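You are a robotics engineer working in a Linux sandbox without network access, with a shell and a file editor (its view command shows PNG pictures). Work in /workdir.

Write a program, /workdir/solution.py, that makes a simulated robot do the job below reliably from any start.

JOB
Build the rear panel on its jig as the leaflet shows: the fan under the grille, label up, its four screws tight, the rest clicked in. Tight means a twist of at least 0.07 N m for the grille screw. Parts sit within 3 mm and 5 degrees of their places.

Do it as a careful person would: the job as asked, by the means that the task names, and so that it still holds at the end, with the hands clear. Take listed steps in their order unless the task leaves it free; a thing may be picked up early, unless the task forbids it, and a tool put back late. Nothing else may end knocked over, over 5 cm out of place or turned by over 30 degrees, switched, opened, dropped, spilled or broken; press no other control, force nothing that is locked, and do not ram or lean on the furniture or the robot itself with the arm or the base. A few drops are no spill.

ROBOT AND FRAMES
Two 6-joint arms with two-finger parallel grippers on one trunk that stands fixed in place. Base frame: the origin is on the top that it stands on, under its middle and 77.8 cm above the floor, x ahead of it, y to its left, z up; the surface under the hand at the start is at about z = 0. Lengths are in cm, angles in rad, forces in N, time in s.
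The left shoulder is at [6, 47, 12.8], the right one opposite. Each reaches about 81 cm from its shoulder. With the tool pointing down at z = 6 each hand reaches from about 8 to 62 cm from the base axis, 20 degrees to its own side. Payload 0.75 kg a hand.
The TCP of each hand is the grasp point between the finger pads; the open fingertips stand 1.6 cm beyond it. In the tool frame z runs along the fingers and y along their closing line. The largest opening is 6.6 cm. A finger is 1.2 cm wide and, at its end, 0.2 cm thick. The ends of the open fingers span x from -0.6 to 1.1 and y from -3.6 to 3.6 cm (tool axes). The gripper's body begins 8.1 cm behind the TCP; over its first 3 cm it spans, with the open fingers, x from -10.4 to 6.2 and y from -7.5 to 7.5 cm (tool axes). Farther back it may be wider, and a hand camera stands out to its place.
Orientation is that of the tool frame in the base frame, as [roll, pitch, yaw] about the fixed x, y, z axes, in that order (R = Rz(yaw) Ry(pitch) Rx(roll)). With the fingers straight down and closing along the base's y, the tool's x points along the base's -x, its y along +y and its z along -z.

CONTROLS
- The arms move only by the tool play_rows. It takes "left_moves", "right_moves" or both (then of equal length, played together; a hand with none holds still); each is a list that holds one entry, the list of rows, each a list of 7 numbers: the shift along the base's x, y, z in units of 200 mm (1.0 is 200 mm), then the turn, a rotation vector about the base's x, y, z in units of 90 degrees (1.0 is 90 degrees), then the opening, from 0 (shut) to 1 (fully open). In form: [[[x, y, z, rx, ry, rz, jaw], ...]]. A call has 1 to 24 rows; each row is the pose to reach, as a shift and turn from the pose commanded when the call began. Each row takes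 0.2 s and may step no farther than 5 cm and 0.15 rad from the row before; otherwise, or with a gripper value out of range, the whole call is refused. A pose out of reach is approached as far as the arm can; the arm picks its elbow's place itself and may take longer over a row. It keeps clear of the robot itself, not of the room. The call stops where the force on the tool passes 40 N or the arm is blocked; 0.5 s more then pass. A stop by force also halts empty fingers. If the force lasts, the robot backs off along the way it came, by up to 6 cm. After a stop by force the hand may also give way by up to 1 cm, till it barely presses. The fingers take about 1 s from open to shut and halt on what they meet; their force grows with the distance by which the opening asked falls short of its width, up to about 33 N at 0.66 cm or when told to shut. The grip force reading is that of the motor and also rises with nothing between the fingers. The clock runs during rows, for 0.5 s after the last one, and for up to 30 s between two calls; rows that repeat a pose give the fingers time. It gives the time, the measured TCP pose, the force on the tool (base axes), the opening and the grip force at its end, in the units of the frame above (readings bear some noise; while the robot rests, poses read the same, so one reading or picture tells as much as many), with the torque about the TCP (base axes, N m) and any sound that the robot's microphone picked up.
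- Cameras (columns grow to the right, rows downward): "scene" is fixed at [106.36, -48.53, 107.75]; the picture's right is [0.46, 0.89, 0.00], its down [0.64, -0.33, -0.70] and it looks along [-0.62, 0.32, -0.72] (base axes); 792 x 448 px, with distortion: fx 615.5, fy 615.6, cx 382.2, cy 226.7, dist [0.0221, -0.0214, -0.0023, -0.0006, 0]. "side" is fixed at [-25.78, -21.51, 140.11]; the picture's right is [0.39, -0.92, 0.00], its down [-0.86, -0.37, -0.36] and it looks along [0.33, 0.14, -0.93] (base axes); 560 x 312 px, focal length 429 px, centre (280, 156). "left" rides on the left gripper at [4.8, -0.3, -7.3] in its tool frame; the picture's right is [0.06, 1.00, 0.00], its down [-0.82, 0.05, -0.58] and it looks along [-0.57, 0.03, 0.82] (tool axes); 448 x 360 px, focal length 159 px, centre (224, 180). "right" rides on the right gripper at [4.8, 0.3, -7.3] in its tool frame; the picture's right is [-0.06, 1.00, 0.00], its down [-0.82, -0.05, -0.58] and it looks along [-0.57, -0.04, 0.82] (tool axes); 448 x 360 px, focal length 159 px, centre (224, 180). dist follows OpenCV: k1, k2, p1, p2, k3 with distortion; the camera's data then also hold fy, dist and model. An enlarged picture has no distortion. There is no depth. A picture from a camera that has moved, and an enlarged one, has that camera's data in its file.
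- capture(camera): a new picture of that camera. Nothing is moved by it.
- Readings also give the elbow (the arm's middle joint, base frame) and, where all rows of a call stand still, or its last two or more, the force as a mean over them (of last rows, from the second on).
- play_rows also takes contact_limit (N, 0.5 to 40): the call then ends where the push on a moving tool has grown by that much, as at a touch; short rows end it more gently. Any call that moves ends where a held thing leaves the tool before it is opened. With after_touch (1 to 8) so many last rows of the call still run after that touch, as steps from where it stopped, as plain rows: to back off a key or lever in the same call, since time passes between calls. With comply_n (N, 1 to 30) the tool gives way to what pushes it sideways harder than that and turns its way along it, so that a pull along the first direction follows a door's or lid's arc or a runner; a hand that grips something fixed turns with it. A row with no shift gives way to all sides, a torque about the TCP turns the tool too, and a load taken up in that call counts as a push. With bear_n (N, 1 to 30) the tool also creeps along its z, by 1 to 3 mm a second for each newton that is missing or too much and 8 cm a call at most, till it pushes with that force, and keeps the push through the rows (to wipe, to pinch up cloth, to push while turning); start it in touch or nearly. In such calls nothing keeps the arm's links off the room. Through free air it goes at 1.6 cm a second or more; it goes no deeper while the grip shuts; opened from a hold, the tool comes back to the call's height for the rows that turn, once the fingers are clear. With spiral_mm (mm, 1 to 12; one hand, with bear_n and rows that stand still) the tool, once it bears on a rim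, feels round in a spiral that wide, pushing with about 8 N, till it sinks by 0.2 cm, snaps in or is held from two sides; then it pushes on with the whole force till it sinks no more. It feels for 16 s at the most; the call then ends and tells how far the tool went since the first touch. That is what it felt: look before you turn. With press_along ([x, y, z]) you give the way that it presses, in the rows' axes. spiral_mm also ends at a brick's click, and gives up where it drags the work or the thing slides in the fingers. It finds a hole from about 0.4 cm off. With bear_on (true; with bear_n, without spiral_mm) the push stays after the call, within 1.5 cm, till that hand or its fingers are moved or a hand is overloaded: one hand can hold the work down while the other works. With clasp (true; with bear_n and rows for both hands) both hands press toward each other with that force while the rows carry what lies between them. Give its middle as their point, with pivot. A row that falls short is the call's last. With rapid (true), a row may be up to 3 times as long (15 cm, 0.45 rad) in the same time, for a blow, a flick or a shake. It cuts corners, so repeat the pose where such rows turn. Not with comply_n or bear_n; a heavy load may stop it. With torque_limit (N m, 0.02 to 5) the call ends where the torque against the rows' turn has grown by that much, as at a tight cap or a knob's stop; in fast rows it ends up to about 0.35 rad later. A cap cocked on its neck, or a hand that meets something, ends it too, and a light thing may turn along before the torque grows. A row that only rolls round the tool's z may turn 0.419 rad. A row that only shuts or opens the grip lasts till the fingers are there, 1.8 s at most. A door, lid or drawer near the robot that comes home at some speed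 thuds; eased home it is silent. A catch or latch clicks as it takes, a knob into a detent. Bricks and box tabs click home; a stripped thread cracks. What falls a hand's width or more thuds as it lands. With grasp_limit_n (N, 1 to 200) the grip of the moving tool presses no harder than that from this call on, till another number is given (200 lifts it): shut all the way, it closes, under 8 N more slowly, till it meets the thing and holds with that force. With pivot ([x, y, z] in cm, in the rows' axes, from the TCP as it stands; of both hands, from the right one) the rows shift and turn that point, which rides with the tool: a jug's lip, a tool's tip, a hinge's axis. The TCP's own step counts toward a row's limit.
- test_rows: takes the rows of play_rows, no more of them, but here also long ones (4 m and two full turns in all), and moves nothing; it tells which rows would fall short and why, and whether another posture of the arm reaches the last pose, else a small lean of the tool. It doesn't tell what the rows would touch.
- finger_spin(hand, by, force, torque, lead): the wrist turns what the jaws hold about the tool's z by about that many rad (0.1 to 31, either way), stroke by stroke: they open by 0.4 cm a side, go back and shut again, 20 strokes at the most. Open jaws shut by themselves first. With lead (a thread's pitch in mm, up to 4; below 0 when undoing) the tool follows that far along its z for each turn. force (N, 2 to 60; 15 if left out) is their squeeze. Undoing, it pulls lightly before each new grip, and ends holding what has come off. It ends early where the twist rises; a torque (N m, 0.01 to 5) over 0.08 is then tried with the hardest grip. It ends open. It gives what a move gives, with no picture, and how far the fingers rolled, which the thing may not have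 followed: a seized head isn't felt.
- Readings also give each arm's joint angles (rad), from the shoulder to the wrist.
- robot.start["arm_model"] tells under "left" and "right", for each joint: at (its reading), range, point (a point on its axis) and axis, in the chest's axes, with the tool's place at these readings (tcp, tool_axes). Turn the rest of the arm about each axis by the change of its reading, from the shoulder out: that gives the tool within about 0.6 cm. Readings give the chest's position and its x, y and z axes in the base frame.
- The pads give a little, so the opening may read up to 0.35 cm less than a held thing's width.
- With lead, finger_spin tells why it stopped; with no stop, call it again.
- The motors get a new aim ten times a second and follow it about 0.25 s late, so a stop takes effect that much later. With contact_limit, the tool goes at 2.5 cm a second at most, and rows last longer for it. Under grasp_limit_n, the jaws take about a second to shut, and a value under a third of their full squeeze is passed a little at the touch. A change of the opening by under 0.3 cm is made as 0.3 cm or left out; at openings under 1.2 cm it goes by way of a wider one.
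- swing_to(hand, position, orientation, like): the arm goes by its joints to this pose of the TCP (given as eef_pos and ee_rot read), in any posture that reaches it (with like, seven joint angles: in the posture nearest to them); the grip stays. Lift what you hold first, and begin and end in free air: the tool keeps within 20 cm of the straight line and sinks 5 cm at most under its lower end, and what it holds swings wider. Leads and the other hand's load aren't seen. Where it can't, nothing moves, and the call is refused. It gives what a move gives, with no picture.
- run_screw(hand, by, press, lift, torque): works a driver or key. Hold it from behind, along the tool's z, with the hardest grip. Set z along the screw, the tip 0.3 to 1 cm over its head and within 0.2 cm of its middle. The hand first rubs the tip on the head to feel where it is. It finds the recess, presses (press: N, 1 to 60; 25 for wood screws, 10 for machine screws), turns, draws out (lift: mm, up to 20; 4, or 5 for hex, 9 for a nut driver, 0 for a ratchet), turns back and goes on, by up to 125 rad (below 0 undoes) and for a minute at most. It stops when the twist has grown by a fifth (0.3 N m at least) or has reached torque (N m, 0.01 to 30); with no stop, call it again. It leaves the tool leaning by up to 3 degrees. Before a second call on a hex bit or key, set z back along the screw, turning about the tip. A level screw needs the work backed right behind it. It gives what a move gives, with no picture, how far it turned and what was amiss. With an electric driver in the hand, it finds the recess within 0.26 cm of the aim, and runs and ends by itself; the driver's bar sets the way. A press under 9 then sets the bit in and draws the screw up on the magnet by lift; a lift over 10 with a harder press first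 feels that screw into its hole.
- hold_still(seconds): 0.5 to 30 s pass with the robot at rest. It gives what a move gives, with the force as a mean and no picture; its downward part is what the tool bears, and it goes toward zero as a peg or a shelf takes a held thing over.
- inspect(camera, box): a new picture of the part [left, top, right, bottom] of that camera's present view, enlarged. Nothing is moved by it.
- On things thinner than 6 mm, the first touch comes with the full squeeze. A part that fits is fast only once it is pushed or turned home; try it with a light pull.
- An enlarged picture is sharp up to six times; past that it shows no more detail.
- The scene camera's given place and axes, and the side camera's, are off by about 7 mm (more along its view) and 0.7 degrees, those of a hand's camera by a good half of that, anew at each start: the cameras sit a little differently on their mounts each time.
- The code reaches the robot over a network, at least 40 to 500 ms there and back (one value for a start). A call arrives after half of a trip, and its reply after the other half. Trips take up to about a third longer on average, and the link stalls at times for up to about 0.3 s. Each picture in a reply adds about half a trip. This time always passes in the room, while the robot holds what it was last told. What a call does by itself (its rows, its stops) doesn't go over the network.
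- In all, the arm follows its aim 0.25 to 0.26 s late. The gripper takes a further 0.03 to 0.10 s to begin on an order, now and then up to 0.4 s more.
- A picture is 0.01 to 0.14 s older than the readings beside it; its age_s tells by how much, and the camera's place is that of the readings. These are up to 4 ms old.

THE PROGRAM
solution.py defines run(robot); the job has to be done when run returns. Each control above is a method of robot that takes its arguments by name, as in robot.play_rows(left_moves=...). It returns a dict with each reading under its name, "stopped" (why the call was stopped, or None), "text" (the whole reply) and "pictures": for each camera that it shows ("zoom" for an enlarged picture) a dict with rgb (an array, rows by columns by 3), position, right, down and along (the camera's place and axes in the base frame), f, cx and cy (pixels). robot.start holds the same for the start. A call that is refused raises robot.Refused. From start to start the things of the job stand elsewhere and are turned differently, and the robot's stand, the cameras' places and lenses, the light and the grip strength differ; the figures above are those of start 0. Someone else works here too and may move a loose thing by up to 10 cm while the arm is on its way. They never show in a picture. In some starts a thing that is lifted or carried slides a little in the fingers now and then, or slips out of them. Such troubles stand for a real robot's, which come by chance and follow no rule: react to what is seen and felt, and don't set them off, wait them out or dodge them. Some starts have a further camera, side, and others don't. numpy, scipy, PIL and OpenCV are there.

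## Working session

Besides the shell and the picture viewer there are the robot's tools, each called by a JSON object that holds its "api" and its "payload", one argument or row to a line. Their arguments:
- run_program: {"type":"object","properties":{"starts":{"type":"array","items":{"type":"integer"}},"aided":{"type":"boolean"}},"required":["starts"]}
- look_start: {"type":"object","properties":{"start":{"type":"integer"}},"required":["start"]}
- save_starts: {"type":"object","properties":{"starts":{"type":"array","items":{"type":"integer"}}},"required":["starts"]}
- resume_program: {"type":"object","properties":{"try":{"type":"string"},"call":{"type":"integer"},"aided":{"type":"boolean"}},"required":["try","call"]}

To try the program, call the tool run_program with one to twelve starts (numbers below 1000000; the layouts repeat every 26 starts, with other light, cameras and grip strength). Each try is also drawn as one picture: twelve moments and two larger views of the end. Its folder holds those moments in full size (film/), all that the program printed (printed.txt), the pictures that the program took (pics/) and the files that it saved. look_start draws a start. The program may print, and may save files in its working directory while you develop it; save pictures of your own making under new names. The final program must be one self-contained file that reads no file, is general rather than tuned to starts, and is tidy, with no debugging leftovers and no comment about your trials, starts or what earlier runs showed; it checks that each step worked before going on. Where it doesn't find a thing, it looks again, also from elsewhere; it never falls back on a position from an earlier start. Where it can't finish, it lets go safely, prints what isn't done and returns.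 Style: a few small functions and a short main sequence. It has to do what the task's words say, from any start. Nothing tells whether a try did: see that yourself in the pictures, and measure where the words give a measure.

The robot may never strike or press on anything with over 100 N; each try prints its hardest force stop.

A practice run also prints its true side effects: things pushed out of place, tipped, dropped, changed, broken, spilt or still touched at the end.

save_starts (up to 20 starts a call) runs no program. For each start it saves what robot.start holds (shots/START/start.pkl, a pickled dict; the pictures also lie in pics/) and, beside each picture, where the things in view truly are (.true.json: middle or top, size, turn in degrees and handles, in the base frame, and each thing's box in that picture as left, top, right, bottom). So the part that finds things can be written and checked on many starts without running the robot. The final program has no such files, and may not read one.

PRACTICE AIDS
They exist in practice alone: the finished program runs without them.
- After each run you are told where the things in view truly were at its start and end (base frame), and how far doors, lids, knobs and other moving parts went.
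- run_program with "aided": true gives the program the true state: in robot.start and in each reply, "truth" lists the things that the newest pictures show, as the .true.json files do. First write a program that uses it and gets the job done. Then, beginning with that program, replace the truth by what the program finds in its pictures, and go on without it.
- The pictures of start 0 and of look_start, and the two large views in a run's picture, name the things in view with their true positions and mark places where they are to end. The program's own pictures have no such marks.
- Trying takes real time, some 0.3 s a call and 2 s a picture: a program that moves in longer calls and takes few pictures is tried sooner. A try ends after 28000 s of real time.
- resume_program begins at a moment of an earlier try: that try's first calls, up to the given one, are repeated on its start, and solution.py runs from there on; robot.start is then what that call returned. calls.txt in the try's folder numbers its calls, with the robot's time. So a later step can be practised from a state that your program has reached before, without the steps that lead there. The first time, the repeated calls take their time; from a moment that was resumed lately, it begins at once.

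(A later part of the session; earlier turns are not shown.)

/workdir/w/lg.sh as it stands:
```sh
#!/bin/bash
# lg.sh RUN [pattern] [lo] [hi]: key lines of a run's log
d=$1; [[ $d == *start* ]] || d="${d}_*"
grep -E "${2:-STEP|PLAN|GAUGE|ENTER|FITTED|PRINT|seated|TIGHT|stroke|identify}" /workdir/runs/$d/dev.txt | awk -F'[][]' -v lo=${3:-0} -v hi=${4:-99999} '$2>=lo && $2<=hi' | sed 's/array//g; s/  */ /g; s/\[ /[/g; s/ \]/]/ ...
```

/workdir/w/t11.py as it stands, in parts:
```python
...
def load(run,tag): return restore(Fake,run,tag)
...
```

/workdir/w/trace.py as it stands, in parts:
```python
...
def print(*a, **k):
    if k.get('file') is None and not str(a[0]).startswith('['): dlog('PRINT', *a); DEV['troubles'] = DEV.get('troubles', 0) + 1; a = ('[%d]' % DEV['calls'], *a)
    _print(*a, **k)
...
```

```bash
cd /workdir; cat src/d_arm.py; cat src/g_kinds.py; cat src/c_models.py; cat src/f_room.py
```

```text
# ---------------------------------------------------------------- the room and the arms

USUAL_LAG = np.array([[-2, -32, -11, -3, -4, -3], [2, -2, 1, 3, 4, 3]]) / 1000   # of joints going down, going up
STIFFNESS = np.array([8, 25, 35, 2, 12, 1]) * 1000                               # of the joints, in N cm per rad
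BERTH = 2.5                                          # the clearance kept on the way, where there is room
CHANCE = np.random.default_rng(0)


class Thing:
    """Something to keep clear of. In pictures it hides what its cover does."""

    def __init__(self, shape, T, cover=None):
        self.shape, self.T, self.cover = shape, T, shape.solids if cover is None else cover


def clearance(spheres, things):
    """The least gap between each set of spheres (..., n, 4) and the bench or the things."""
    centres, radii = spheres[..., :3], spheres[..., 3]
    gaps = centres[..., 2] - radii
    for thing in things:
        local = apply(inv(thing.T), centres)
        low, high = thing.shape.points.min(0), thing.shape.points.max(0)
        near = np.maximum(low - local, local - high).max(-1) - radii < np.minimum(gaps, BERTH + 0.5)
        gaps[near] = np.minimum(gaps[near], thing.shape.distance(local[near]) - radii[near])
    return gaps.min(-1)


def hand_spheres(opening, spare):
    """Spheres that cover the hand, its bulky parts with some room to spare."""
    sections = [finger_section(opening, back) for back in (0, 0.35, 0.8, 1.4, 2.2, 3.2)]
    finger = np.vstack([*sections, *((s[:2] + s[2:]) / 2 for s in sections)])
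    side = np.vstack([np.c_[finger, np.zeros(len(finger))],
                      *((x, opening / 2 + 1.6, z, 1.5 + spare / 2) for x in (-1.3, 1) for z in (-3.6, -6.2)),
                      *((x, y, z, radius + spare) for x, y, z, radius in (
                          (0, 5.2, -10.3, 3), (0, 2, -10.3, 3), (-7.6, 1.3, -11.5, 3), (4.8, 0.3, -8, 1.6)))])
    return np.vstack([side, side * (1, -1, 1, 1), (0, 0, -15, 3.5 + spare), (0, 0, -20, 4 + spare)])


class Arm:
    """One arm. Poses given to it are true ones; it allows for its calibration and its joints' friction."""

    def __init__(self, robot, side, things):
        self.robot, self.side, self.sign, self.things = robot, side, 1 if side == 'right' else -1, things
        self.errors = np.zeros(14)                   # joint zeros, sag of shoulder and elbow, camera mount
        self.lag, self.jaw, self.other, self.parked, self.said = USUAL_LAG, OPEN, None, True, ''
        self.load = self.held = self.pinch = None    # the part in the hand, its pose in the tool, its width
        self.read(robot.start)
        self.aim = forward(self.q, self.sign)[0]
        self.mount = inv(self.aim) @ camera_pose(robot.start['pictures'][side])

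    def read(self, reply):
        turn = Rotation.from_euler('xyz', reply[self.side + '_ee_rot']).as_rotvec()
        self.q = inverse(pose(reply[self.side + '_eef_pos'], turn), self.sign)
        self.opening, self.posture = reply[self.side + '_gripper_width'], list(reply[self.side + '_joint angles'])
        self.thrust, self.twist = reply[self.side + '_ft_force'][2], reply[self.side + '_moment'][2]
        self.said += reply['text']

    def bend(self, q, errors):
        fore = np.sin(q[..., 1] + q[..., 2])
        loads = np.stack([np.sin(q[..., 1] + 0.2) + 0.7 * fore - 1, fore - 0.8], -1)
        return errors[:6] + (loads * errors[6:8]) @ np.eye(6)[1:3]

    def tool(self, q=None, errors=None):
        q, errors = self.q if q is None else q, self.errors if errors is None else errors
        return forward(q + self.bend(q, errors), self.sign)[0]

    def camera(self, q, errors):
        return self.tool(q, errors) @ nudge(self.mount, errors[8:])

    def joints(self, T):
        q = inverse(T, self.sign)
        return q - self.bend(q, self.errors)

    def gaps(self, q, opening, spare, skip=()):
        """The clearance of hand, forearm and load in each posture; -1 where it is out of reach."""
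        outward = 6 * np.cos(q[..., 1]) + 30 * np.sin(q[..., 1]) + FOREARM * np.sin(q[..., 1] + q[..., 2])
        reachable = ((q > JOINT_LOW) & (q < JOINT_HIGH)).all(-1) & (outward > 5)
        gaps, q = np.full(reachable.shape, -1.0), q[reachable]
        T, elbow, wrist = forward(q + self.bend(q, self.errors), self.sign)
        hand = hand_spheres(opening, spare)
        if self.load and self.load not in skip:
            hand = np.vstack([hand, np.insert(apply(self.held, self.load.kind.skin), 3, 0, 1)])
        centres = [hand[:, :3] @ T[:, :3, :3].transpose(0, 2, 1) + T[:, None, :3, 3],
                   wrist[:, None] + np.linspace(0.2, 1, 5)[:, None] * (elbow - wrist)[:, None]]
        radii = np.r_[hand[:, 3], [3.5 + spare] * 5]
        spheres = np.insert(np.concatenate(centres, 1), 3, radii, 2)
        gaps[reachable] = clearance(spheres, [t for t in self.things if t is not self.load and t not in skip])
        return gaps

    def steps(self, path, pace=1.0):
        """The path through these postures, cut into rows."""
        rows = []
        for a, b in zip(path, path[1:]):
            poses = forward(np.linspace(a, b, 9), self.sign)[0]
            size = max(max(norm(d[:3]) / 3.8, norm(d[3:]) / 0.11) for d in map(between, poses, poses[1:]))
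            rows += list(np.linspace(a, b, 2 + int(8 * size / pace))[1:])
        return np.array(rows)

    def play(self, aims, **options):
        """Sends joint aims as rows. False where the arm did not go as told."""
        self.said = ''
        for first in range(0, len(aims), 24):
            poses = forward(np.array(aims[first:first + 24]), self.sign)[0]
            rows = [[*(between(self.aim, T) / np.repeat([20, np.pi / 2], 3)).tolist(), self.jaw / OPEN] for T in poses]
            reply = self.robot.play_rows(**{self.side + '_moves': [rows]}, **options)
            self.read(reply)
            now = forward(self.q, self.sign)[0]
            astray = norm(between(poses[-1], now) * np.repeat([1, 25], 3)) > 9
            halted = reply['stopped'] or astray or 'out of reach' in self.said or 'bear_n' in options
            self.aim = now if halted else poses[-1]
            if halted:
                self.resync()
            if self.load:
                self.load.T = self.tool() @ self.held
                if self.opening < SHUT:
                    part, self.load = self.load, None
                    raise Lost(part)
            if halted:
                return False
        return True

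    def resync(self):
        """Commands the arm afresh to stay where it is, so that the commanded pose is known."""
        aim = forward(self.q + self.lag.mean(0), self.sign)[0]
        orientation = Rotation.from_matrix(aim[:3, :3]).as_euler('xyz').tolist()
        with suppress(self.robot.Refused):
            self.read(self.robot.swing_to(hand=self.side, position=aim[:3, 3].tolist(), orientation=orientation, like=self.posture))
            self.aim = aim

    def follow(self, path, pace=1.0, learn=True, **options):
        """Goes through the postures, each joint led by its lag, and learns the lags from where it ends."""
        rows = self.steps([self.q, *path], pace)
        moves = np.diff(rows, axis=0, prepend=[self.q])
        ways = np.sign(moves) * (abs(moves) > 3e-4)
        aims = rows + self.lag.mean(0) + ways * np.diff(self.lag, axis=0) / 2
        first = inverse(self.aim, self.sign)
        aims = self.steps([first, (first + aims[0]) / 2, *aims, aims[-1]], 1.25)
        far = abs(rows[-1] - self.q).max() > 0.15
        done = self.play(aims, **options)
        if done and learn:
            used = np.array([ways[-1] < 0, ways[-1] > 0])
            change = np.clip(rows[-1] - self.q, -0.015, 0.015) * (0.45 * used + (0.3 if far else 0.15) * used[::-1])
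            self.lag = USUAL_LAG + np.clip(self.lag + change - USUAL_LAG, -0.025, 0.025)
        return done

    def slide(self, T, pace=0.5, **options):
        """Moves the tool in a straight line."""
        now = self.tool()
        step = between(now, T)
        shares = np.linspace(0, 1, 2 + int(norm(step[:3]) / 1.8))[1:]
        return self.follow(self.joints(np.array([nudge(now, step * share) for share in shares])), pace, **options)

    def settle(self, T, tolerance=0.05, point=TIP, height=1.0):
        """Corrects till that point of the tool is where T has it, stirring as few joints as will do.

        height is how much a miss upward or downward counts.
        """
        weights, free = np.array([1, 1, height, 6, 6, 6]), True
        for left in range(10, -1, -1):
            now, *stirred = self.tool(self.q + 1e-3 * np.eye(7, 6, -1)) @ pose(point)
            miss = between(now, T @ pose(point)) * weights
            if not (left and free) or norm(miss[:3]) < tolerance and norm(miss[3:]) < 0.08:
                break
            slopes = 1e3 * np.array([between(now, other) * weights for other in stirred]).T
            choices = [slopes * used for used in product((0, 1), repeat=6) if any(used)]
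            best = min(choices, key=lambda J: norm(J @ np.linalg.pinv(J) @ miss - miss) ** 2 + norm(0.0012 * J) ** 2)
            free = self.slide(T) if norm(miss) > 0.5 else self.follow([self.q + np.linalg.pinv(best) @ miss])
        if norm(miss) > 0.6:
            raise Trouble('the %s hand does not get to its place' % self.side)

    def alight(self, T, point, tolerance, beyond):
        """Settles just above T, then comes down, and so far beyond, by the shoulder alone, which keeps the course."""
        self.settle(self.tool(self.dipped(self.joints(T), -0.35)), tolerance, point, 0.4)
        self.follow([self.dipped(self.q, apply(self.tool() - T, point)[2] + beyond)], learn=False)
        short = apply(self.tool() - T, point)[2]
        if short > 0.1:
            self.play([self.dipped(inverse(self.aim, self.sign), short)] * 3)

    def press(self, q, point, force):
        """Aims beyond this posture so far that, held there, that point of the tool presses straight down."""
        heights = (self.tool(q + 1e-3 * np.eye(7, 6, -1)) @ pose(point))[:, 2, 3]
        aim = q + self.lag.mean(0) - force * 1e3 * (heights[1:] - heights[0]) / STIFFNESS
        return self.play([*self.steps([inverse(self.aim, self.sign), aim], 0.15), aim])

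    def relax(self):
        """Stops pressing."""
        self.play(self.steps([inverse(self.aim, self.sign), self.q + self.lag.mean(0)], 0.5))

    def dipped(self, q, depth):
        """The posture in which the shoulder alone has lowered the tool by depth."""
        return q + depth / norm((self.tool(q)[:3, 3] - shoulder(self.sign))[:2]) * np.eye(6)[1]

    def route(self, goal):
        """Postures by which the arm gets to goal, keeping clear of everything."""
        ends = np.clip([self.q, goal], JOINT_LOW + 1e-3, JOINT_HIGH - 1e-3)
        tools, room = self.tool(ends), self.gaps(ends, self.jaw, 0.5) - 0.3

        def clear(a, b):
            rows = self.steps([a, b], 0.5)
            away = norm((self.tool(rows)[:, None, :3, 3] - tools[:, :3, 3]) * (1, 1, 0.15), axis=2)
            return (self.gaps(rows, self.jaw, 0.5) > np.minimum((room + 0.15 * away).min(1), BERTH)).all()

        vias = [ends[1], *(self.joints(raised(T, height)) for height in (5, 10, 16) for T in tools)]
        vias += list(np.tile(ends, (200, 1)) + CHANCE.normal((0, -0.25, 0, 0, 0, 0), (0.3, 0.3, 0.4, 0.4, 0.4, 0.9), (400, 6)))
        trees = [[ends[0]]], [[goal]]
        for via in vias:
            paths = [min(tree, key=lambda path: norm(path[-1] - via)) for tree in trees]
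            free = [clear(path[-1], via) for path in paths]
            if all(free):
                return shortened([*paths[0], via, *paths[1][::-1]], clear)[1:]
            for tree, path in compress(zip(trees, paths), free):
                tree.append([*path, via])
        raise Trouble('no clear way for the %s arm' % self.side)

    def travel(self, T):
        if not self.other.parked:
            park(self.other)
        self.parked = False
        for _ in range(3):
            if self.follow(self.route(self.joints(T)), 0.7 if self.load else 1.0):
                return
        raise Trouble('the %s arm cannot get there' % self.side)

    def grip(self, opening, **options):
        self.jaw = min(opening, OPEN)
        self.play([self.q + self.lag.mean(0)] * 3, **options)

    def look(self, point=None, size=None):
        """A view from the hand camera; with a point, enlarged to show so many cm round it."""
        if point is None:
            picture = self.robot.capture(camera=self.side)['pictures'][self.side]
        else:
            local = apply(inv(self.camera(self.q, self.errors)), point)
            half = np.array([224, 180]) * np.clip(size / 2 * 159 / 180 / local[2], 1 / 6, 1)
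            middle = np.clip(local[:2] / local[2] * 159 + (224, 180), half, (448, 360) - half)
            frame = np.r_[middle - half, middle + half].round().astype(int).tolist()
            picture = self.robot.inspect(camera=self.side, box=frame)['pictures']['zoom']
        return View(picture, self.camera(self.q, self.errors), [(fingers(self.opening, 0, 5.9, 9), self.tool())])


def shortened(path, clear):
    """The path without the postures that it can do without."""
    if len(path) < 3:
        return path
    last = next((i for i in range(len(path) - 1, 1, -1) if clear(path[0], path[i])), 1)
    return [path[0], *shortened(path[last:], clear)]


def camera_pose(picture):
    axes = np.array([picture['right'], picture['down'], picture['along']]).T
    return pose(picture['position'], Rotation.from_matrix(axes).as_rotvec())


def sight(point, bearing, slant, distance):
    """The tool pose from which the camera sees a point just clear of the fingertips.

    The line of sight has that bearing and slants so many degrees from the vertical.
    """
    line = pose(point) @ spin(Z, bearing) @ spin(Y, -slant) @ pose(distance * Z)
    return line @ spin(Y, 15) @ DOWN @ pose((-4.8, 0, 7.3))


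def view_from(arm, poses, point=None, size=None, costs=0):
    """Looks at a point from the handiest of these poses; None if none is free."""
    q = arm.joints(np.array(poses))
    costs = np.where(arm.gaps(q, OPEN, 0.5) > 1.5, costs + 0.3 * abs(q - arm.q).max(1), np.inf)
    for best in np.argsort(costs)[:3]:
        try:
            if np.isfinite(costs[best]):
                arm.travel(poses[best])
                return arm.look(point, size)
        except Trouble:
            continue
    return None


def park(arm):
    arm.jaw = arm.jaw if arm.load else OPEN
    arm.travel(pose((28, -47 * arm.sign, 31)) @ DOWN)
    arm.resync()
    arm.parked = True


# ---------------------------------------------------------------- the parts and how they are held

ROUND, TUMBLING, ACROSS = range(0, 360, 20), range(-180, 180, 6), spin(Z, 90)


def pinch(height, width, turn=pose(), y=0, depth=0.5):
    """Where the fingers may close on a part: a frame whose y is their closing line, the width, and how deep."""
    return pose((0, y, height)) @ turn, width, depth


class Kind:
    """A sort of part.

    seats are its places in the frame of the mounted panel; so far above them is its entry. It looks
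    the same when turned by its twins. It lies on the bench in one of its rests, and may also be let go
    in its drops. grips are tool poses in its frame: at each pinch, at each of the leans.
    It is fitted by the first pinches, at leans within a range. A print (points, 1 for light or
    -1 for dark, step) shows how it is turned.
    """

    def __init__(self, name, shape, seats, entry, pinches, twins=(0, 180), rests=(pose(),), drops=(),
                 leans=range(-60, 61, 10), fitting=(2, -20, 20), print_=None):
        self.name, self.shape, self.seats, self.entry, self.print = name, shape, seats, entry, print_
        self.twins = np.array([spin(Z, angle) for angle in twins])
        self.rests, self.drops = ([pose(-apply(T, shape.middle) * (1, 1, 0) - apply(T, shape.points)[:, 2].min() * Z) @ T
                                   for T in poses] for poses in (rests, drops))
        low, high = shape.points.min(0), shape.points.max(0)
        grid = np.array(list(product(*(np.linspace(a, b, 2 + int((b - a) / 2.5)) for a, b in zip(low, high)))))
        self.skin = grid if len(grid) > 8 else shape.points[ConvexHull(shape.points).vertices]
        count, least, most = fitting
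        self.grips, self.widths, self.fitting = map(np.array, zip(*(
            (frame @ spin(Z, flip) @ spin(Y, lean) @ DOWN @ pose(depth * Z - TIP), width,
             0.12 * abs(lean - (least + most) / 2) if i < count and least <= lean <= most else np.inf)
            for (i, (frame, width, depth)), flip, lean in product(enumerate(pinches), (0, 180), leans))))


def dots(spots, length, width, z):
    return np.array([(x + a * length, y + b * width, z) for x, y in spots for a in (-0.5, 0, 0.5) for b in (-0.5, 0, 0.5)])


FANS = Kind('fan', FAN, [pose((FAN_X, 0, -2.5))], 1.2, [pinch(1.9, 6), pinch(1.9, 6, ACROSS)], (0,), fitting=(2, -30, 30),
            print_=(dots([(-0.73, 0.39), (0.73, 0.39)], 0.06, 0.18, 2.52), -1, 90))
PANELS = Kind('panel', PANEL, [pose()], 0.9, [pinch(0.95, 0.15, y=y) for y in (-4.925, 4.925)], (0,))
SCREWS = Kind('screw', SCREW, [pose((x, y, -0.35)) for x, y in SCREW_HOLES], 0.55,
              [pinch(1.13, 0.85, depth=0.28), pinch(0.3, 0.4, depth=0.45), pinch(0.72, 1.4, spin(Y, -75) @ ACROSS, depth=0.2)],
              ROUND, [spin(Y, 75), spin(Y, 180)], [spin(Y, 110)], TUMBLING, (1, -42, -24))
ROCKERS = Kind('rocker', ROCKER, [pose((-14, 2.1, SHEET - 1.3))], 1.3,
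               [pinch(*way, depth=0.3) for way in ((1.95, 1.1), (1.45, 2.19, ACROSS), (1.45, 1.55), (1, 2, spin(X, 90)))],
               (0,), [pose(), spin(X, 82), spin(X, -82)], (), TUMBLING, (1, -12, 12))
INLETS = Kind('inlet', INLET, [pose((-14, -2, SHEET - 1.8))], 1.8, [pinch(2.4, 2.4), pinch(2.4, 3.1, ACROSS)], (0,),
              print_=(dots([(-0.7, -0.2), (0, 0.2), (0.7, -0.2)], 0.15, 0.2, 2.3), 1, 180))
PORT_BLANKS = Kind('port blank', PORT_BLANK, [pose((2.2, -2.1, SHEET - 0.58))], 0.58, [pinch(1.5, 0.56)])
GROMMETS = Kind('grommet', GROMMET, [pose((x, 2.4, SHEET - 0.7)) for x in (0, 4.4)], 0.7, [pinch(1.3, 2.3)], ROUND)
SLOT_BLANKS = Kind('slot blank', SLOT_BLANK, [pose((x, 0, SHEET - 0.58)) @ spin(Z, 90) for x in SLOT_XS], 0.58, [pinch(1.5, 0.47)])
KINDS = FANS, PANELS, SCREWS, ROCKERS, INLETS, PORT_BLANKS, GROMMETS, SLOT_BLANKS        # in the leaflet's order


class Part(Thing):
    def __init__(self, kind, T):
        super().__init__(kind.shape, T)
        self.kind, self.home, self.tight, self.turned = kind, False, False, 0

    def middle(self):
        return apply(self.T, self.shape.middle)


def at_home(things, kind):
    return [part for part in parts(things, kind) if part.home]


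def parts(things, kind):
    return [thing for thing in things if isinstance(thing, Part) and thing.kind is kind]


# ---------------------------------------------------------------- the things of the job

TIP = np.array([0.35, 0, 1.64])                      # middle of the fingertips' end, in the tool frame
OPEN, SHUT = 6.6, 0.06
FAN_X, PANEL_LEVEL, SHEET = -8, 3.5, 0.2
SCREW_HOLES = [(FAN_X + a, b) for a, b in ((-2.5, -2.5), (2.5, 2.5), (-2.5, 2.5), (2.5, -2.5))]
SLOT_XS = 8.9 + 2.032 * np.arange(4)


def corner_guides(x, half_x, half_y, leg_x, leg_y, straight, top, chamfer):
    profile = (0, 1), (0.5, 1), (0, straight), (chamfer, top), (0.5, top)
    for a, b in product((-1, 1), repeat=2):
        yield np.array([(x + a * (half_x + t), b * (half_y + s), z) for t, z in profile for s in (-leg_y, 0.5)])
        yield np.array([(x + a * (half_x + s), b * (half_y + t), z) for t, z in profile for s in (-leg_x, 0)])


def finger_section(opening, back):
    """The corners of one finger, so far behind its end."""
    return np.array([(x, opening / 2 + y, TIP[2] - back) for x in (-0.14 - 0.363 * back, 0.85 + 0.197 * back)
                     for y in (0.1 * back, min(0.155 + 0.465 * back, 2.9))])


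def fingers(opening, *backs):
    finger = np.vstack([finger_section(opening, back) for back in backs])
    return Shape([finger, finger * (1, -1, 1)])


def blank(length, width, plug_length, plug_width, rib_length, rib_width):
    return Shape([plug(plug_length, plug_width, 0, 0.58, 0.12), box(length, width, 0.58, 0.69),
                  box(rib_length, rib_width, 0.69, 1.7)])


def paddle(*profile):
    return np.array([(x, y, z) for x, top in profile for y in (-0.55, 0.55) for z in (1.6, top)])


JIG = Shape([box(36.4, 12.8, 0, 1),
             *(box(1.4, 1.2, 1, PANEL_LEVEL, x, y) for x in (-15.8, -3, 7, 15.8) for y in (-4.4, 4.4)),
             *corner_guides(FAN_X, 3.03, 3.03, 1.6, 1.1, 1.8, 2.2, 0.25),
             *corner_guides(0, 16.53, 5.03, 1.8, 1.3, 3.9, 4.4, 0.35)])
FLANGE = np.array([(x, y, z) for x in (-16.5, 16.5) for y, z in ((5, 0), (5, 1.6), (4.85, 1.6), (4.85, SHEET))])
PANEL = Shape([FLANGE, FLANGE * (1, -1, 1)], sheet=box(33, 9.7, 0, SHEET), holes=[
    rect(1.96, 1.34, SHEET, -14, 2.1), rect(2.75, 2, SHEET, -14, -2), rect(10, 3, SHEET, 2.2, -2.1),
    *(ring(0.59, SHEET, x, y) for x, y in SCREW_HOLES), *(ring(1.62, SHEET, x, 2.4) for x in (0, 4.4)),
    *(rect(1.15, 7.05, SHEET, x) for x in SLOT_XS)])
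COVER = Shape([box(33, 9.7, 0, SHEET)])
FAN = Shape([rounded(6, 6, 0.3, 0, 0.35), rounded(6, 6, 0.3, 2.15, 2.5), lathe((5.95, 0.35), (5.95, 2.15)),
             *(lathe((0.8, 0.35), (0.8, 2.15)) + (x - FAN_X, y, 0) for x, y in SCREW_HOLES)],
            [rect(1.82, 1.82, 2.52), ring(5.68, 2.5, corners=32), *(ring(0.41, 2.5, x - FAN_X, y) for x, y in SCREW_HOLES)])
SCREW = Shape([lathe((0.3, 0), (0.493, 0.155), (0.493, 0.975)), lathe((0.85, 0.975), (0.85, 1.3), (0.73, 1.4))],
              [ring(0.73, 1.4), ring(0.557, 1.4)])
ROCKER = Shape([plug(1.9, 1.28, 0, 1.3, 0.15), box(2.19, 1.55, 1.3, 1.6),
                paddle((-0.85, 1.8), (0, 1.89)), paddle((0, 1.89), (0.85, 2.15))])
INLET = Shape([plug(2.7, 1.95, 0, 1.8, 0.18), rounded(3.1, 2.4, 0.2, 1.8, 2.5)],
              [np.c_[[-1.2, 1.2, 1.2, 0.7, -0.7, -1.2], [-0.8, -0.8, 0.3, 0.8, 0.8, 0.3], [2.5] * 6]])
GROMMET = Shape([lathe((1.3, 0), (1.59, 0.19), (1.59, 0.7)), lathe((2.3, 0.7), (2.3, 1.3), (2.02, 1.42))])
PORT_BLANK = blank(10.6, 3.6, 9.94, 2.93, 4.4, 0.56)
SLOT_BLANK = blank(7.82, 1.71, 6.98, 1.09, 3.6, 0.47)
JIG_FITTINGS = [*JIG.solids[1:], box(8.2, 1, 1, 1.05, 0, -5.7), *(box(1, 1, 1, 1.2, x, y) for x in (-17.4, 17.4) for y in (-5.6, 5.6))]
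LEAFLET = Shape([np.vstack([rect(42.5, 19, 0), rect(42.5, 4, 26.5, 0, 7.5)])])
DRIVER_STAND = Shape([box(20, 8, 0, 6), *(lathe((4.6, 6), (4.6, top)) + x * X for x, top in ((-4.35, 19), (4.35, 23.5)))])
SCREW_REST = Shape([box(11, 3, 0, 1.2)])


# ---------------------------------------------------------------- the workstation

def robot_things():
    """The post between the arms, and their feet with the room that the robot keeps round them."""
    post = Shape([lathe((11, 0), (11, 6.5), (7, 8)), lathe((7, 0), (7, 11)), lathe((4.6, 0), (4.6, 130))])
    foot = [lathe((22.8, 0), (22.8, 1.5)), lathe((13, 0), (13, 8)), lathe((9, 0), (9, 20)), box(16, 10, 0, 7, -11)]
    room = Shape([lathe((24, 0), (24, 7.6)), lathe((16, 0), (16, 20)), foot[3]])
    return [Thing(post, pose()), *(Thing(room, pose((6, y, 0)), foot) for y in (-47, 47))]


def unknown_things():
    """Where things may stand, till the cameras have seen them."""
    return [Thing(Shape([solid]), pose(), []) for solid in
            (box(40, 90, 0, 28, 66, -5), box(14, 36, 0, 24, 35, -30), box(90, 140, 0, 4, 30, 0))]


def wake(arms):
    """Both arms rise, draw back and park."""
    for arm, other in zip(arms, arms[::-1]):
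        arm.other, fold = other, max(0.9 - arm.q[2], 0)
        arm.follow([arm.q + (0, -0.35 - 0.6 * fold, fold, 0, 0, 0)], learn=False)
    for arm in arms:
        park(arm)
```

```bash
cd /workdir; cat w/harness.py; cat w/trace.py; cat exp/full.py; cat exp/ladder.py; cat build.sh
```

```text
# ================================================================ DEV HARNESS (not in the final file)
import pickle, time, os, traceback
from PIL import Image
np.set_printoptions(precision=2, suppress=True, linewidth=200)
DEV = dict(n=0, calls=0, log=open('dev.txt', 'w'), truth={}, views=[], fits=[], replies=[], t0=time.time())
def dlog(*a): print('[%d]' % DEV['calls'], *a, file=DEV['log'], flush=True)
def say(*a): print('[%d]' % DEV['calls'], *a); dlog(*a)
def extra(text): return ' | '.join(t for t in text.split('\n') if not t.startswith(('left_', 'right_', 'chest', 'time', 'pictures')) and 'joints allow' not in t and 'stops so far' not in t and 'of its own' not in t and t)
class Spy:
    def __init__(s, robot): s.r = robot; s.start = robot.start; s.Refused = robot.Refused; s.take(robot.start)
    def take(s, r):
        if r.get('truth') is not None: DEV['truth'] = r['truth']; note_truth()
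        if 'left_ft_force' in r: DEV['force'] = {k: r[k + '_ft_force'] for k in ('left', 'right')}
    def __getattr__(s, name):
        def call(**k):
            DEV['calls'] += 1
            r = getattr(s.r, name)(**k); s.take(r); DEV['last'] = r
            if name not in ('capture', 'inspect', 'test_rows'):
                DEV['replies'].append(dict({k: v for k, v in r.items() if k not in ('pictures', 'text', 'truth')}, call=DEV['calls']))
                side = k.get('hand') or ('left' if 'left_moves' in k else 'right')
                dlog(name, side, {a: (len(b[0]) if a.endswith('moves') else np.round(b, 2).tolist() if not isinstance(b, str) else b) for a, b in k.items()}, 't', r.get('time'), r[side + '_eef_pos'], 'F', r[side + '_ft_force'], 'w', r[side + '_gripper_width'], r[side + '_grasp_force'], r['stopped'] or '', extra(r['text']))
            elif name == 'test_rows': dlog(name, extra(r['text']))
            return r
        return call
def draw(view, items, tag, k=1):
    im = cv2.resize((255 * (view.rgb / 255.) ** .75).astype(np.uint8), None, fx=k, fy=k)
    for (sh, T), col in zip(items, [(255, 0, 0), (255, 255, 0), (0, 255, 255)] * 20):
        P, _ = sh.visible_edges(view, T, 3); uv = ((view.project(apply(T, P)) + .5) * k).astype(int); im[uv[:, 1], uv[:, 0]] = col
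    im = np.ascontiguousarray(im[::-1, ::-1]); cv2.putText(im, '%d %s' % (DEV['calls'], tag), (2, 12), 0, .45, (255, 255, 0), 1)
    os.makedirs('dbg', exist_ok=True); DEV['n'] += 1
    Image.fromarray(im).save('dbg/%04d_%03d_%s.jpg' % (DEV['calls'], DEV['n'] % 1000, tag.split()[0]), quality=92)
def shape_name(sh): return next((k.lower() for k, v in globals().items() if v is sh and k.isupper()), 'x')
_seek = seek
def seek(view, shape, guess, *a, **k):
    f = _seek(view, shape, guess, *a, **k); d = between(guess, f.T); d[3:] *= 57.3
    dlog('fit', shape_name(shape), 'share %.2f' % f.share, 'moved', d, 'at', f.T[:3, 3])
    if DEV.get('quiet'): return f
    DEV['fits'].append(dict(view=len(DEV['views']) - 1, shape=shape_name(shape), guess=guess, args=a, T=f.T, share=f.share, blockers=[(shape_name(s), T) for s, T in view.blockers]))
    draw(view, [(shape, f.T)], '%s %.2f' % (shape_name(shape), f.share))
    return f
_look = Arm.look
def _look2(s, *a, **k):
    v = _look(s, *a, **k)
    DEV['views'].append(dict(call=DEV['calls'], side=s.side, rgb=v.rgb, f=v.f, cx=v.centre[0] + .5, cy=v.centre[1] + .5, T=v.T, tool=s.tool(), w=s.opening, q=s.q, pic=camera_pose(list(DEV['last']['pictures'].values())[0]), tag=DEV.get('tag'), truth=DEV['truth']))
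    return v
Arm.look = _look2
BY_NAME = {k.name: k for k in KINDS}
SHAPES = {k: v for k, v in globals().items() if isinstance(v, Shape)}
def save(tag, arms, things, **more):
    st = dict(call=DEV['calls'], more=more, arms=[{k: (things.index(v) if k == 'load' and v else v) for k, v in vars(a).items() if k not in ('robot', 'things', 'other')} for a in arms],
              things=[{**vars(t), 'kind': t.kind.name, 'shape': None} if isinstance(t, Part) else {**vars(t), 'shape': next((k for k, v in SHAPES.items() if v is t.shape), t.shape.solids)} for t in things])
    pickle.dump(st, open('ck_%s.pkl' % tag, 'wb')); dlog('checkpoint', tag, DEV['calls'])
def restore(robot, run, tag):
    import glob
    st = pickle.load(open(glob.glob('/workdir/runs/%s/ck_%s.pkl' % (run if 'start' in run else run + '_*', tag))[0], 'rb')); DEV['calls'] = st['call']; things = []; arms = []
    for d in st['things']:
        t = Part(BY_NAME[d['kind']], None) if 'kind' in d else Thing(SHAPES[d['shape']] if isinstance(d['shape'], str) else Shape(d['shape']), None)
        vars(t).update({k: v for k, v in d.items() if k not in ('kind', 'shape') and not (k == 'cover' and 'kind' in d)}); things.append(t)
    things[:3] = robot_things()
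    for d in st['arms']:
        a = Arm.__new__(Arm); vars(a).update(d, robot=robot, things=things); a.posture = list(robot.start[a.side + '_joint angles']); a.load = None if d['load'] is None else things[d['load']]; arms.append(a)
    arms[0].other, arms[1].other = arms[::-1]
    DEV['more'] = st['more']
    return arms, things, next(t for t in things if t.shape is JIG)
NAMES = {'exhaust fan': 'fan', 'rear panel': 'panel', 'grille screw': 'screw', 'power inlet': 'inlet', 'snap-in rocker': 'rocker', 'grommet': 'grommet', 'port blank': 'port blank', 'slot blank': 'slot blank'}
def true_part(t):
    k = BY_NAME[NAMES[t['name']]]; R = spin(Z, t['yaw'] + 90 * (k is SLOT_BLANKS)) @ spin(X if k is ROCKERS else Y, t['tilt'])
    return Part(k, pose(t['centre']) @ R @ pose(-k.shape.middle))
def truth(name): return [(t['centre'], t['yaw'], t['tilt']) for t in DEV['truth'] if name in t['name'] and 'yaw' in t]
def snap(arm, tag, point=None, size=8):
    v = arm.look(apply(arm.tool(), TIP) if point is None else point, size); draw(v, [], tag); return v
def deg(d): return np.r_[d[:3], np.degrees(d[3:])]
_run = run
def run(robot):
    try: experiment(Spy(robot))
    except Enough: print('enough')
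    except Exception: print(traceback.format_exc()[-700:])
    finally:
        pickle.dump(DEV['views'], open('views.pkl', 'wb')); pickle.dump(DEV['replies'], open('replies.pkl', 'wb')); pickle.dump(DEV['fits'], open('fits.pkl', 'wb')); print('real %.0f s, %d calls' % (time.time() - DEV['t0'], DEV['calls']))
def relocate(part, off=(.68, .15, 0)):
    ts = [true_part(t) for t in DEV['truth'] if NAMES.get(t['name']) == part.kind.name and 'yaw' in t]
    part.T = pose(off) @ min(ts, key=lambda t: norm(t.T[:3, 3] - part.T[:3, 3])).T
def force(arm): return DEV['force'][arm.side]
_follow = Arm.follow
def _follow2(s, path, *a, **k):
    q0 = s.q; r = _follow(s, path, *a, **k); m = lambda v: (np.array(v) * 1000).round().astype(int).tolist()
    dlog('   follow want', m(path[-1] - q0), 'miss', m(path[-1] - s.q), 'aim-q', m(inverse(s.aim, s.sign) - s.q), 'tip miss', (between(s.tool() @ pose(TIP), s.tool(path[-1]) @ pose(TIP))[:3]).round(2))
    return r
Arm.follow = _follow2
def nearest_twin(part, T): return min(T @ part.kind.twins, key=lambda t: norm(between(t, part.T)[3:]))
def said(r): return extra(r['text'])
def of(things, k): return [t for t in things if getattr(t, 'kind', None) is k]

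_identify = identify
def identify(view, patch, free, kinds, things):
    DEV['quiet'] = True; r = _identify(view, patch, free, kinds, things); DEV['quiet'] = False
    dlog('identify', '%.2f' % r[0], r[2] and (r[2].name, apply(r[1], r[2].shape.middle), r[1][:3, 2]), 'area', patch.sum())
    if r[2] or patch.sum() > 400:
        v = View(dict(rgb=view.rgb.copy(), f=view.f, cx=view.centre[0] + .5, cy=view.centre[1] + .5), view.T, view.blockers)
        v.rgb[(cv2.dilate(patch, np.ones((3, 3))) - patch) > 0] = (0, 255, 255)
        draw(v, [(r[2].shape, r[1])] if r[2] else [], 'id %s %.2f' % (r[2] and r[2].name, r[0]))
    return r
def note_truth():
    for t in DEV['truth']:
        if t['name'] in NAMES and 'yaw' in t: DEV.setdefault('all', {})[t['name'], tuple(np.round(t['centre']))] = t
def compare(things):
    ts = [true_part(t) for t in DEV.get('all', {}).values()]; ps = [t for t in things if isinstance(t, Part)]; out = []
    pairs = [(p, min([t for t in ts if t.kind is p.kind] or [p], key=lambda t: norm(t.middle() - p.middle()))) for p in ps]
    off = np.median([p.middle() - t.middle() for p, t in pairs], 0)
    for p, t in pairs:
        d = norm(p.middle() - t.middle() - off); a = min(np.degrees(norm(between(p.T @ w, t.T)[3:])) for w in p.kind.twins)
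        if p.kind is SCREWS: a = min(np.degrees(np.arccos(np.clip(p.T[:3, 2] @ (spin(Z, f) @ t.T)[:3, 2], -1, 1))) for f in (0, 90, 180, 270))
        if p.kind is ROCKERS: a = min(a, np.degrees(norm(between(p.T, t.T @ spin(X, -164))[3:])))
        if d > .35 or a > 12: out.append('%s at %s off %.2f cm %.0f deg' % (p.kind.name, p.middle().round(1), d, a))
    return off, out

# ---- dev tracing of the handling
def true_near(part):
    ts = [t for t in DEV['truth'] if NAMES.get(t['name']) == part.kind.name and 'yaw' in t]
    t = min(ts, key=lambda t: norm(t['centre'] - part.middle()), default=None)
    return t and (t['centre'], t['yaw'], t['tilt'])
_plan = plan
def plan(arms, part, goal, direct, doubt):
    t0 = time.process_time(); r = _plan(arms, part, goal, direct, doubt)
    if not r: dlog('PLAN none', part.kind.name, part.middle()); DEV.pop('grip', 0); return r
    arm, g, a, b, final = r; G = part.kind.grips[g]
    lean = lambda T: np.degrees(np.arccos(-(T @ G)[2, 2]))
    dlog('PLAN', part.kind.name, arm.side, 'from', part.middle().round(1), 'to', b[:3, 3].round(1), 'z %.2f' % b[2, 2], 'final', final, 'lean %.0f %.0f' % (lean(a), lean(b)), 'w', part.kind.widths[g], '%.1f s' % (time.process_time() - t0)); DEV['grip'] = G
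    return r
_gauge = gauge
def gauge(arm):
    h = arm.held; _gauge(arm); d = deg(between(arm.tool() @ h, arm.tool() @ arm.held))
    dlog('GAUGE', arm.load.kind.name, 'change', d, 'vs nominal', deg(between(inv(DEV['grip']), arm.held)) if 'grip' in DEV else '', 'w', arm.opening, 'depth %.2f' % apply(inv(arm.camera(arm.q, arm.errors)), arm.load.middle())[2])
_fit_in = fit_in
def fit_in(arm, seat):
    part = arm.load; _fit_in(arm, seat); dlog('FITTED', part.kind.name, part.middle(), true_near(part))
def wrap(name):
    f = globals()[name]
    def g(arm, seat):
        r = f(arm, seat); dlog('ENTER', name, r, deg(between(seat, arm.tool() @ arm.held)), force(arm), 'snap' in arm.said); return r
    globals()[name] = g
for n in ('lay_in', 'click_in', 'stand_in'): wrap(n)
_thumb = thumb
def thumb(arm, seat): dlog('THUMB'); return _thumb(arm, seat)
_makeshift = makeshift
def makeshift(arms, part):
    arm, g, w = _makeshift(arms, part); T = part.T @ g
    dlog('PLAN makeshift', arm.side, 'w', w, 'lean %.0f' % np.degrees(np.arccos(-T[2, 2])), 'room %.2f' % arm.gaps(arm.joints(raised(T, .3))[None], gape(w), .4, [part])[0]); return arm, g, w
_print = print
def print(*a, **k):
    if k.get('file') is None and not str(a[0]).startswith('['): dlog('PRINT', *a); DEV['troubles'] = DEV.get('troubles', 0) + 1; a = ('[%d]' % DEV['calls'], *a)
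    _print(*a, **k)
_in_seat = in_seat
def in_seat(arm, part, seat):
    T = _in_seat(arm, part, seat); dlog('SEATED', part.kind.name, T is not None and deg(between(seat, T)), true_near(part)); return T
_stroke = stroke
def stroke(arm, screw, hold, angle, force):
    r = _stroke(arm, screw, hold, angle, force); p = DEV['replies'][-2]
    dlog('STROKE', force, '%.2f' % r, 'turned %.2f' % screw.turned, 'w', p[arm.side + '_gripper_width'], 'M', p[arm.side + '_moment'][2], 'Fz', p[arm.side + '_ft_force'][2])
    return r
class Enough(Exception): pass
_pending = pending
def pending(things, mounted):
    for s in _pending(things, mounted):
        if s[0] != DEV.get('step') and 'arms' in DEV:
            if not any(a.load for a in DEV['arms']): save(s[0].replace('fit ', '').replace('tighten screw', 't').replace(' ', ''), DEV['arms'], things)
            dlog('STEP', s[0]); DEV['step'] = s[0]
            if DEV.get('verbose'): say('STEP', s[0])
            if DEV.get('until') and DEV['until'] in s[0]: raise Enough
        DEV['seen'] = DEV.get('seen', []) + [s[0]]
        if DEV.get('troubles', 0) > DEV.get('limit', 7) and 'arms' in DEV: raise Enough
        yield s
_build = build
def build(arms, things, mounted):
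    DEV['arms'] = arms; DEV['tag'] = 'work'
    try: _build(arms, things, mounted)
    finally: DEV.pop('arms'); save('end', arms, things)
def go(robot, run, tag, until=None):
    arms, things, jig = restore(robot, run, tag); DEV['until'] = until
    try: build(arms, things, raised(jig.T, PANEL_LEVEL)); withdraw(arms)
    except Enough: pass
    say('undone', [s[0] for s in _pending(things, raised(jig.T, PANEL_LEVEL))][:3])
def experiment(robot): _run(robot)
def seen_yaw(arm, seat):
    arm.robot.inspect(camera=arm.side, box=[150, 60, 300, 180])
    ts = [t for t in DEV['truth'] if t['name'] == 'grille screw' and norm(np.array(t['centre'][:2]) - seat[:2, 3]) < 1.5]
    return ts[0]['yaw'] if ts else np.nan
def trial(arm, seat, hold, force, rate, angle, limit, y0, jaw=0):
    roll(arm, -SWEEP, 1 + int((arm.sign * arm.q[5] + SWEEP) / 0.39))
    arm.alight(hold, TIP * Z, 0.08, 0); arm.jaw = jaw; arm.press(arm.q, TIP, force); fz = arm.thrust
    aims = np.tile(inverse(arm.aim, arm.sign), (2, 1)); aims[1, 5] = arm.sign * (angle - SWEEP)
    done = arm.play(np.linspace(*aims, 1 + int(np.ceil(angle / rate / .2)))[1:], torque_limit=limit)
    p = [r for r in DEV['replies'][-2:]][1 if done else 0]
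    out = '%.2f:%s%.1f/%d/%.2f' % (limit, '-' if done else 'T', arm.sign * arm.q[5] + SWEEP, (y0 - seen_yaw(arm, seat) + 150) % 360 - 150, p[arm.side + '_moment'][2])
    if not done and not DEV.get('shown'): DEV['shown'] = 1; say(p['stopped'])
    arm.relax(); arm.grip(SLACK); return out
def experiment(robot):
    arms, things, jig = restore(robot, RUN, 't1'); mounted = raised(jig.T, PANEL_LEVEL)
    for k, (force, rate) in enumerate(WAYS):
        seat = mounted @ SCREWS.seats[k]; screw = min(parts(things, SCREWS), key=lambda p: norm(p.T[:3, 3] - seat[:3, 3]))
        arm = max(arms, key=lambda arm: arm.gaps(arm.joints(over_screw(arm, seat))[None], SLACK, 0, arm.things)[0])
        arm.jaw = SLACK; arm.travel(raised(over_screw(arm, seat), 2))
        seen = in_seat(arm, screw, seat); hold = over_screw(arm, pose((*seen[:2, 3], seat[2, 3])))
        arm.settle(raised(hold, 0.8), point=TIP * Z); y0 = seen_yaw(arm, seat); mid = hold @ pose(-TIP[0] * X)
        while screw.turned < THREAD - 6: stroke(arm, screw, hold @ pose(-0.1 * X), min(2 * SWEEP, THREAD - 5.5 - screw.turned), 3)
        say('force', force, 'rate', rate, 'free', *[trial(arm, seat, mid, force, rate, 1.2, L, y0) for L in (.03, .05, .07, .1)])
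        say('    seat', *[trial(arm, seat, mid, force, rate, 2, L, y0) for L in (.07, .07, .07, .09, .11, .13, .16, .2, .25, .3)])
        back_off(arm)
RUN, WAYS = '069_start5', [(3, .4), (3, 1), (3, 2), (14, 1)]
#!/bin/bash
# build.sh [experiment.py]: with an experiment adds the dev harness; without makes the final file
cd /workdir
if [ -n "$1" ]; then cat src/[a-z]_*.py w/harness.py w/trace.py $1 > solution.py; else cat src/[a-z]_*.py > solution.py; fi
python -m py_compile solution.py && wc -l solution.py
```

```bash
cd /workdir; python - <<'E'
import json,glob
for f in sorted(glob.glob('shots/24/pics/*.true.json'))[:4]:
    d=json.load(open(f)); print(f)
    for t in (d if isinstance(d,list) else d.get('things',d)):
        if 'driver' in t['name'] or 'stand' in t['name'] or 'holder' in t['name'] or 'rest' in t['name']: print(t)
E
cat w/t22.py; W=150 w/lg.sh 069_start24 "STEP|STROKE" 440 700 | head -50
```

```text
shots/24/pics/000_left.true.json
{'name': 'cross screwdriver', 'centre': [29.5, -33.6, 10.1], 'size': [3.2, 2.8, 19.0], 'yaw': -90.0, 'tilt': 1, 'foot_top_z': [0.6, 19.6]}
shots/24/pics/000_right.true.json
{'name': 'cross screwdriver', 'centre': [29.5, -33.6, 10.1], 'size': [3.2, 2.8, 19.0], 'yaw': -90.0, 'tilt': 1, 'foot_top_z': [0.6, 19.6], 'box': [109, 107, 156, 139]}
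shots/24/pics/000_scene.true.json
{'name': 'cross screwdriver', 'centre': [29.5, -33.6, 10.1], 'size': [3.2, 2.8, 19.0], 'yaw': -90.0, 'tilt': 1, 'foot_top_z': [0.6, 19.6]}
shots/24/pics/000_side.true.json
{'name': 'cross screwdriver', 'centre': [29.5, -33.6, 10.1], 'size': [3.2, 2.8, 19.0], 'yaw': -90.0, 'tilt': 1, 'foot_top_z': [0.6, 19.6], 'box': [371, 86, 389, 110]}
"""true turn of each screw beyond six turns, and the entry statistics"""
import sys, glob, re, numpy as np
ex = []
for run in sys.argv[1:]:
  for f in sorted(glob.glob('/workdir/runs/%s_start*/dev.txt' % run), key=lambda f: int(f.split('start')[1].split('/')[0])):
    L = open(f).read().split('\n'); st, fin, n, tw = {}, {}, {}, {}; cur = []
    for l in L:
        m = re.search(r'STROKE (\d+) (\S+)', l)
        if m: cur.append((int(m[1]), float(m[2])))
        m = re.search(r'(FITTED|SEATED) screw .*\(\[(\S+), (\S+), (\S+)\], (\S+), (\S+)\)', l)
        if m:
            k = (round(float(m[2])), round(float(m[3])))
            if m[1] == 'FITTED': st[k] = float(m[5])
            elif float(m[4]) < 3.5: fin[k] = float(m[5]); n[k] = n.get(k, 0) + sum(a > 10 for a, _ in cur); tw[k] = cur[-1][1] if cur else tw.get(k); cur = []
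    row = [((st[k] - fin[k]) % 360, n[k], tw[k]) for k in st if k in fin]; ex += [r[0] for r in row]
    print(f.split('/')[3], ' '.join('%3d(%d,%.2f)' % r for r in row))
print(np.percentile(ex, [0, 5, 25, 50, 75, 95, 100]))
[450] STEP tighten screw 1
[472] STROKE 3 0.19 turned 5.28 w 0.78 M 0.19 Fz 2.2
[483] STROKE 3 0.03 turned 10.57 w 0.78 M 0.03 Fz -0.5
[489] STROKE 3 0.11 turned 15.85 w 0.78 M 0.11 Fz -0.5
[497] STROKE 3 0.04 turned 21.15 w 0.78 M 0.04 Fz -0.1
[503] STROKE 3 -0.03 turned 26.44 w 0.78 M -0.03 Fz -1.8
[509] STROKE 3 0.03 turned 31.73 w 0.78 M 0.03 Fz -1.2
[520] STROKE 3 0.13 turned 36.68 w 0.78 M 0.13 Fz -3.1
```

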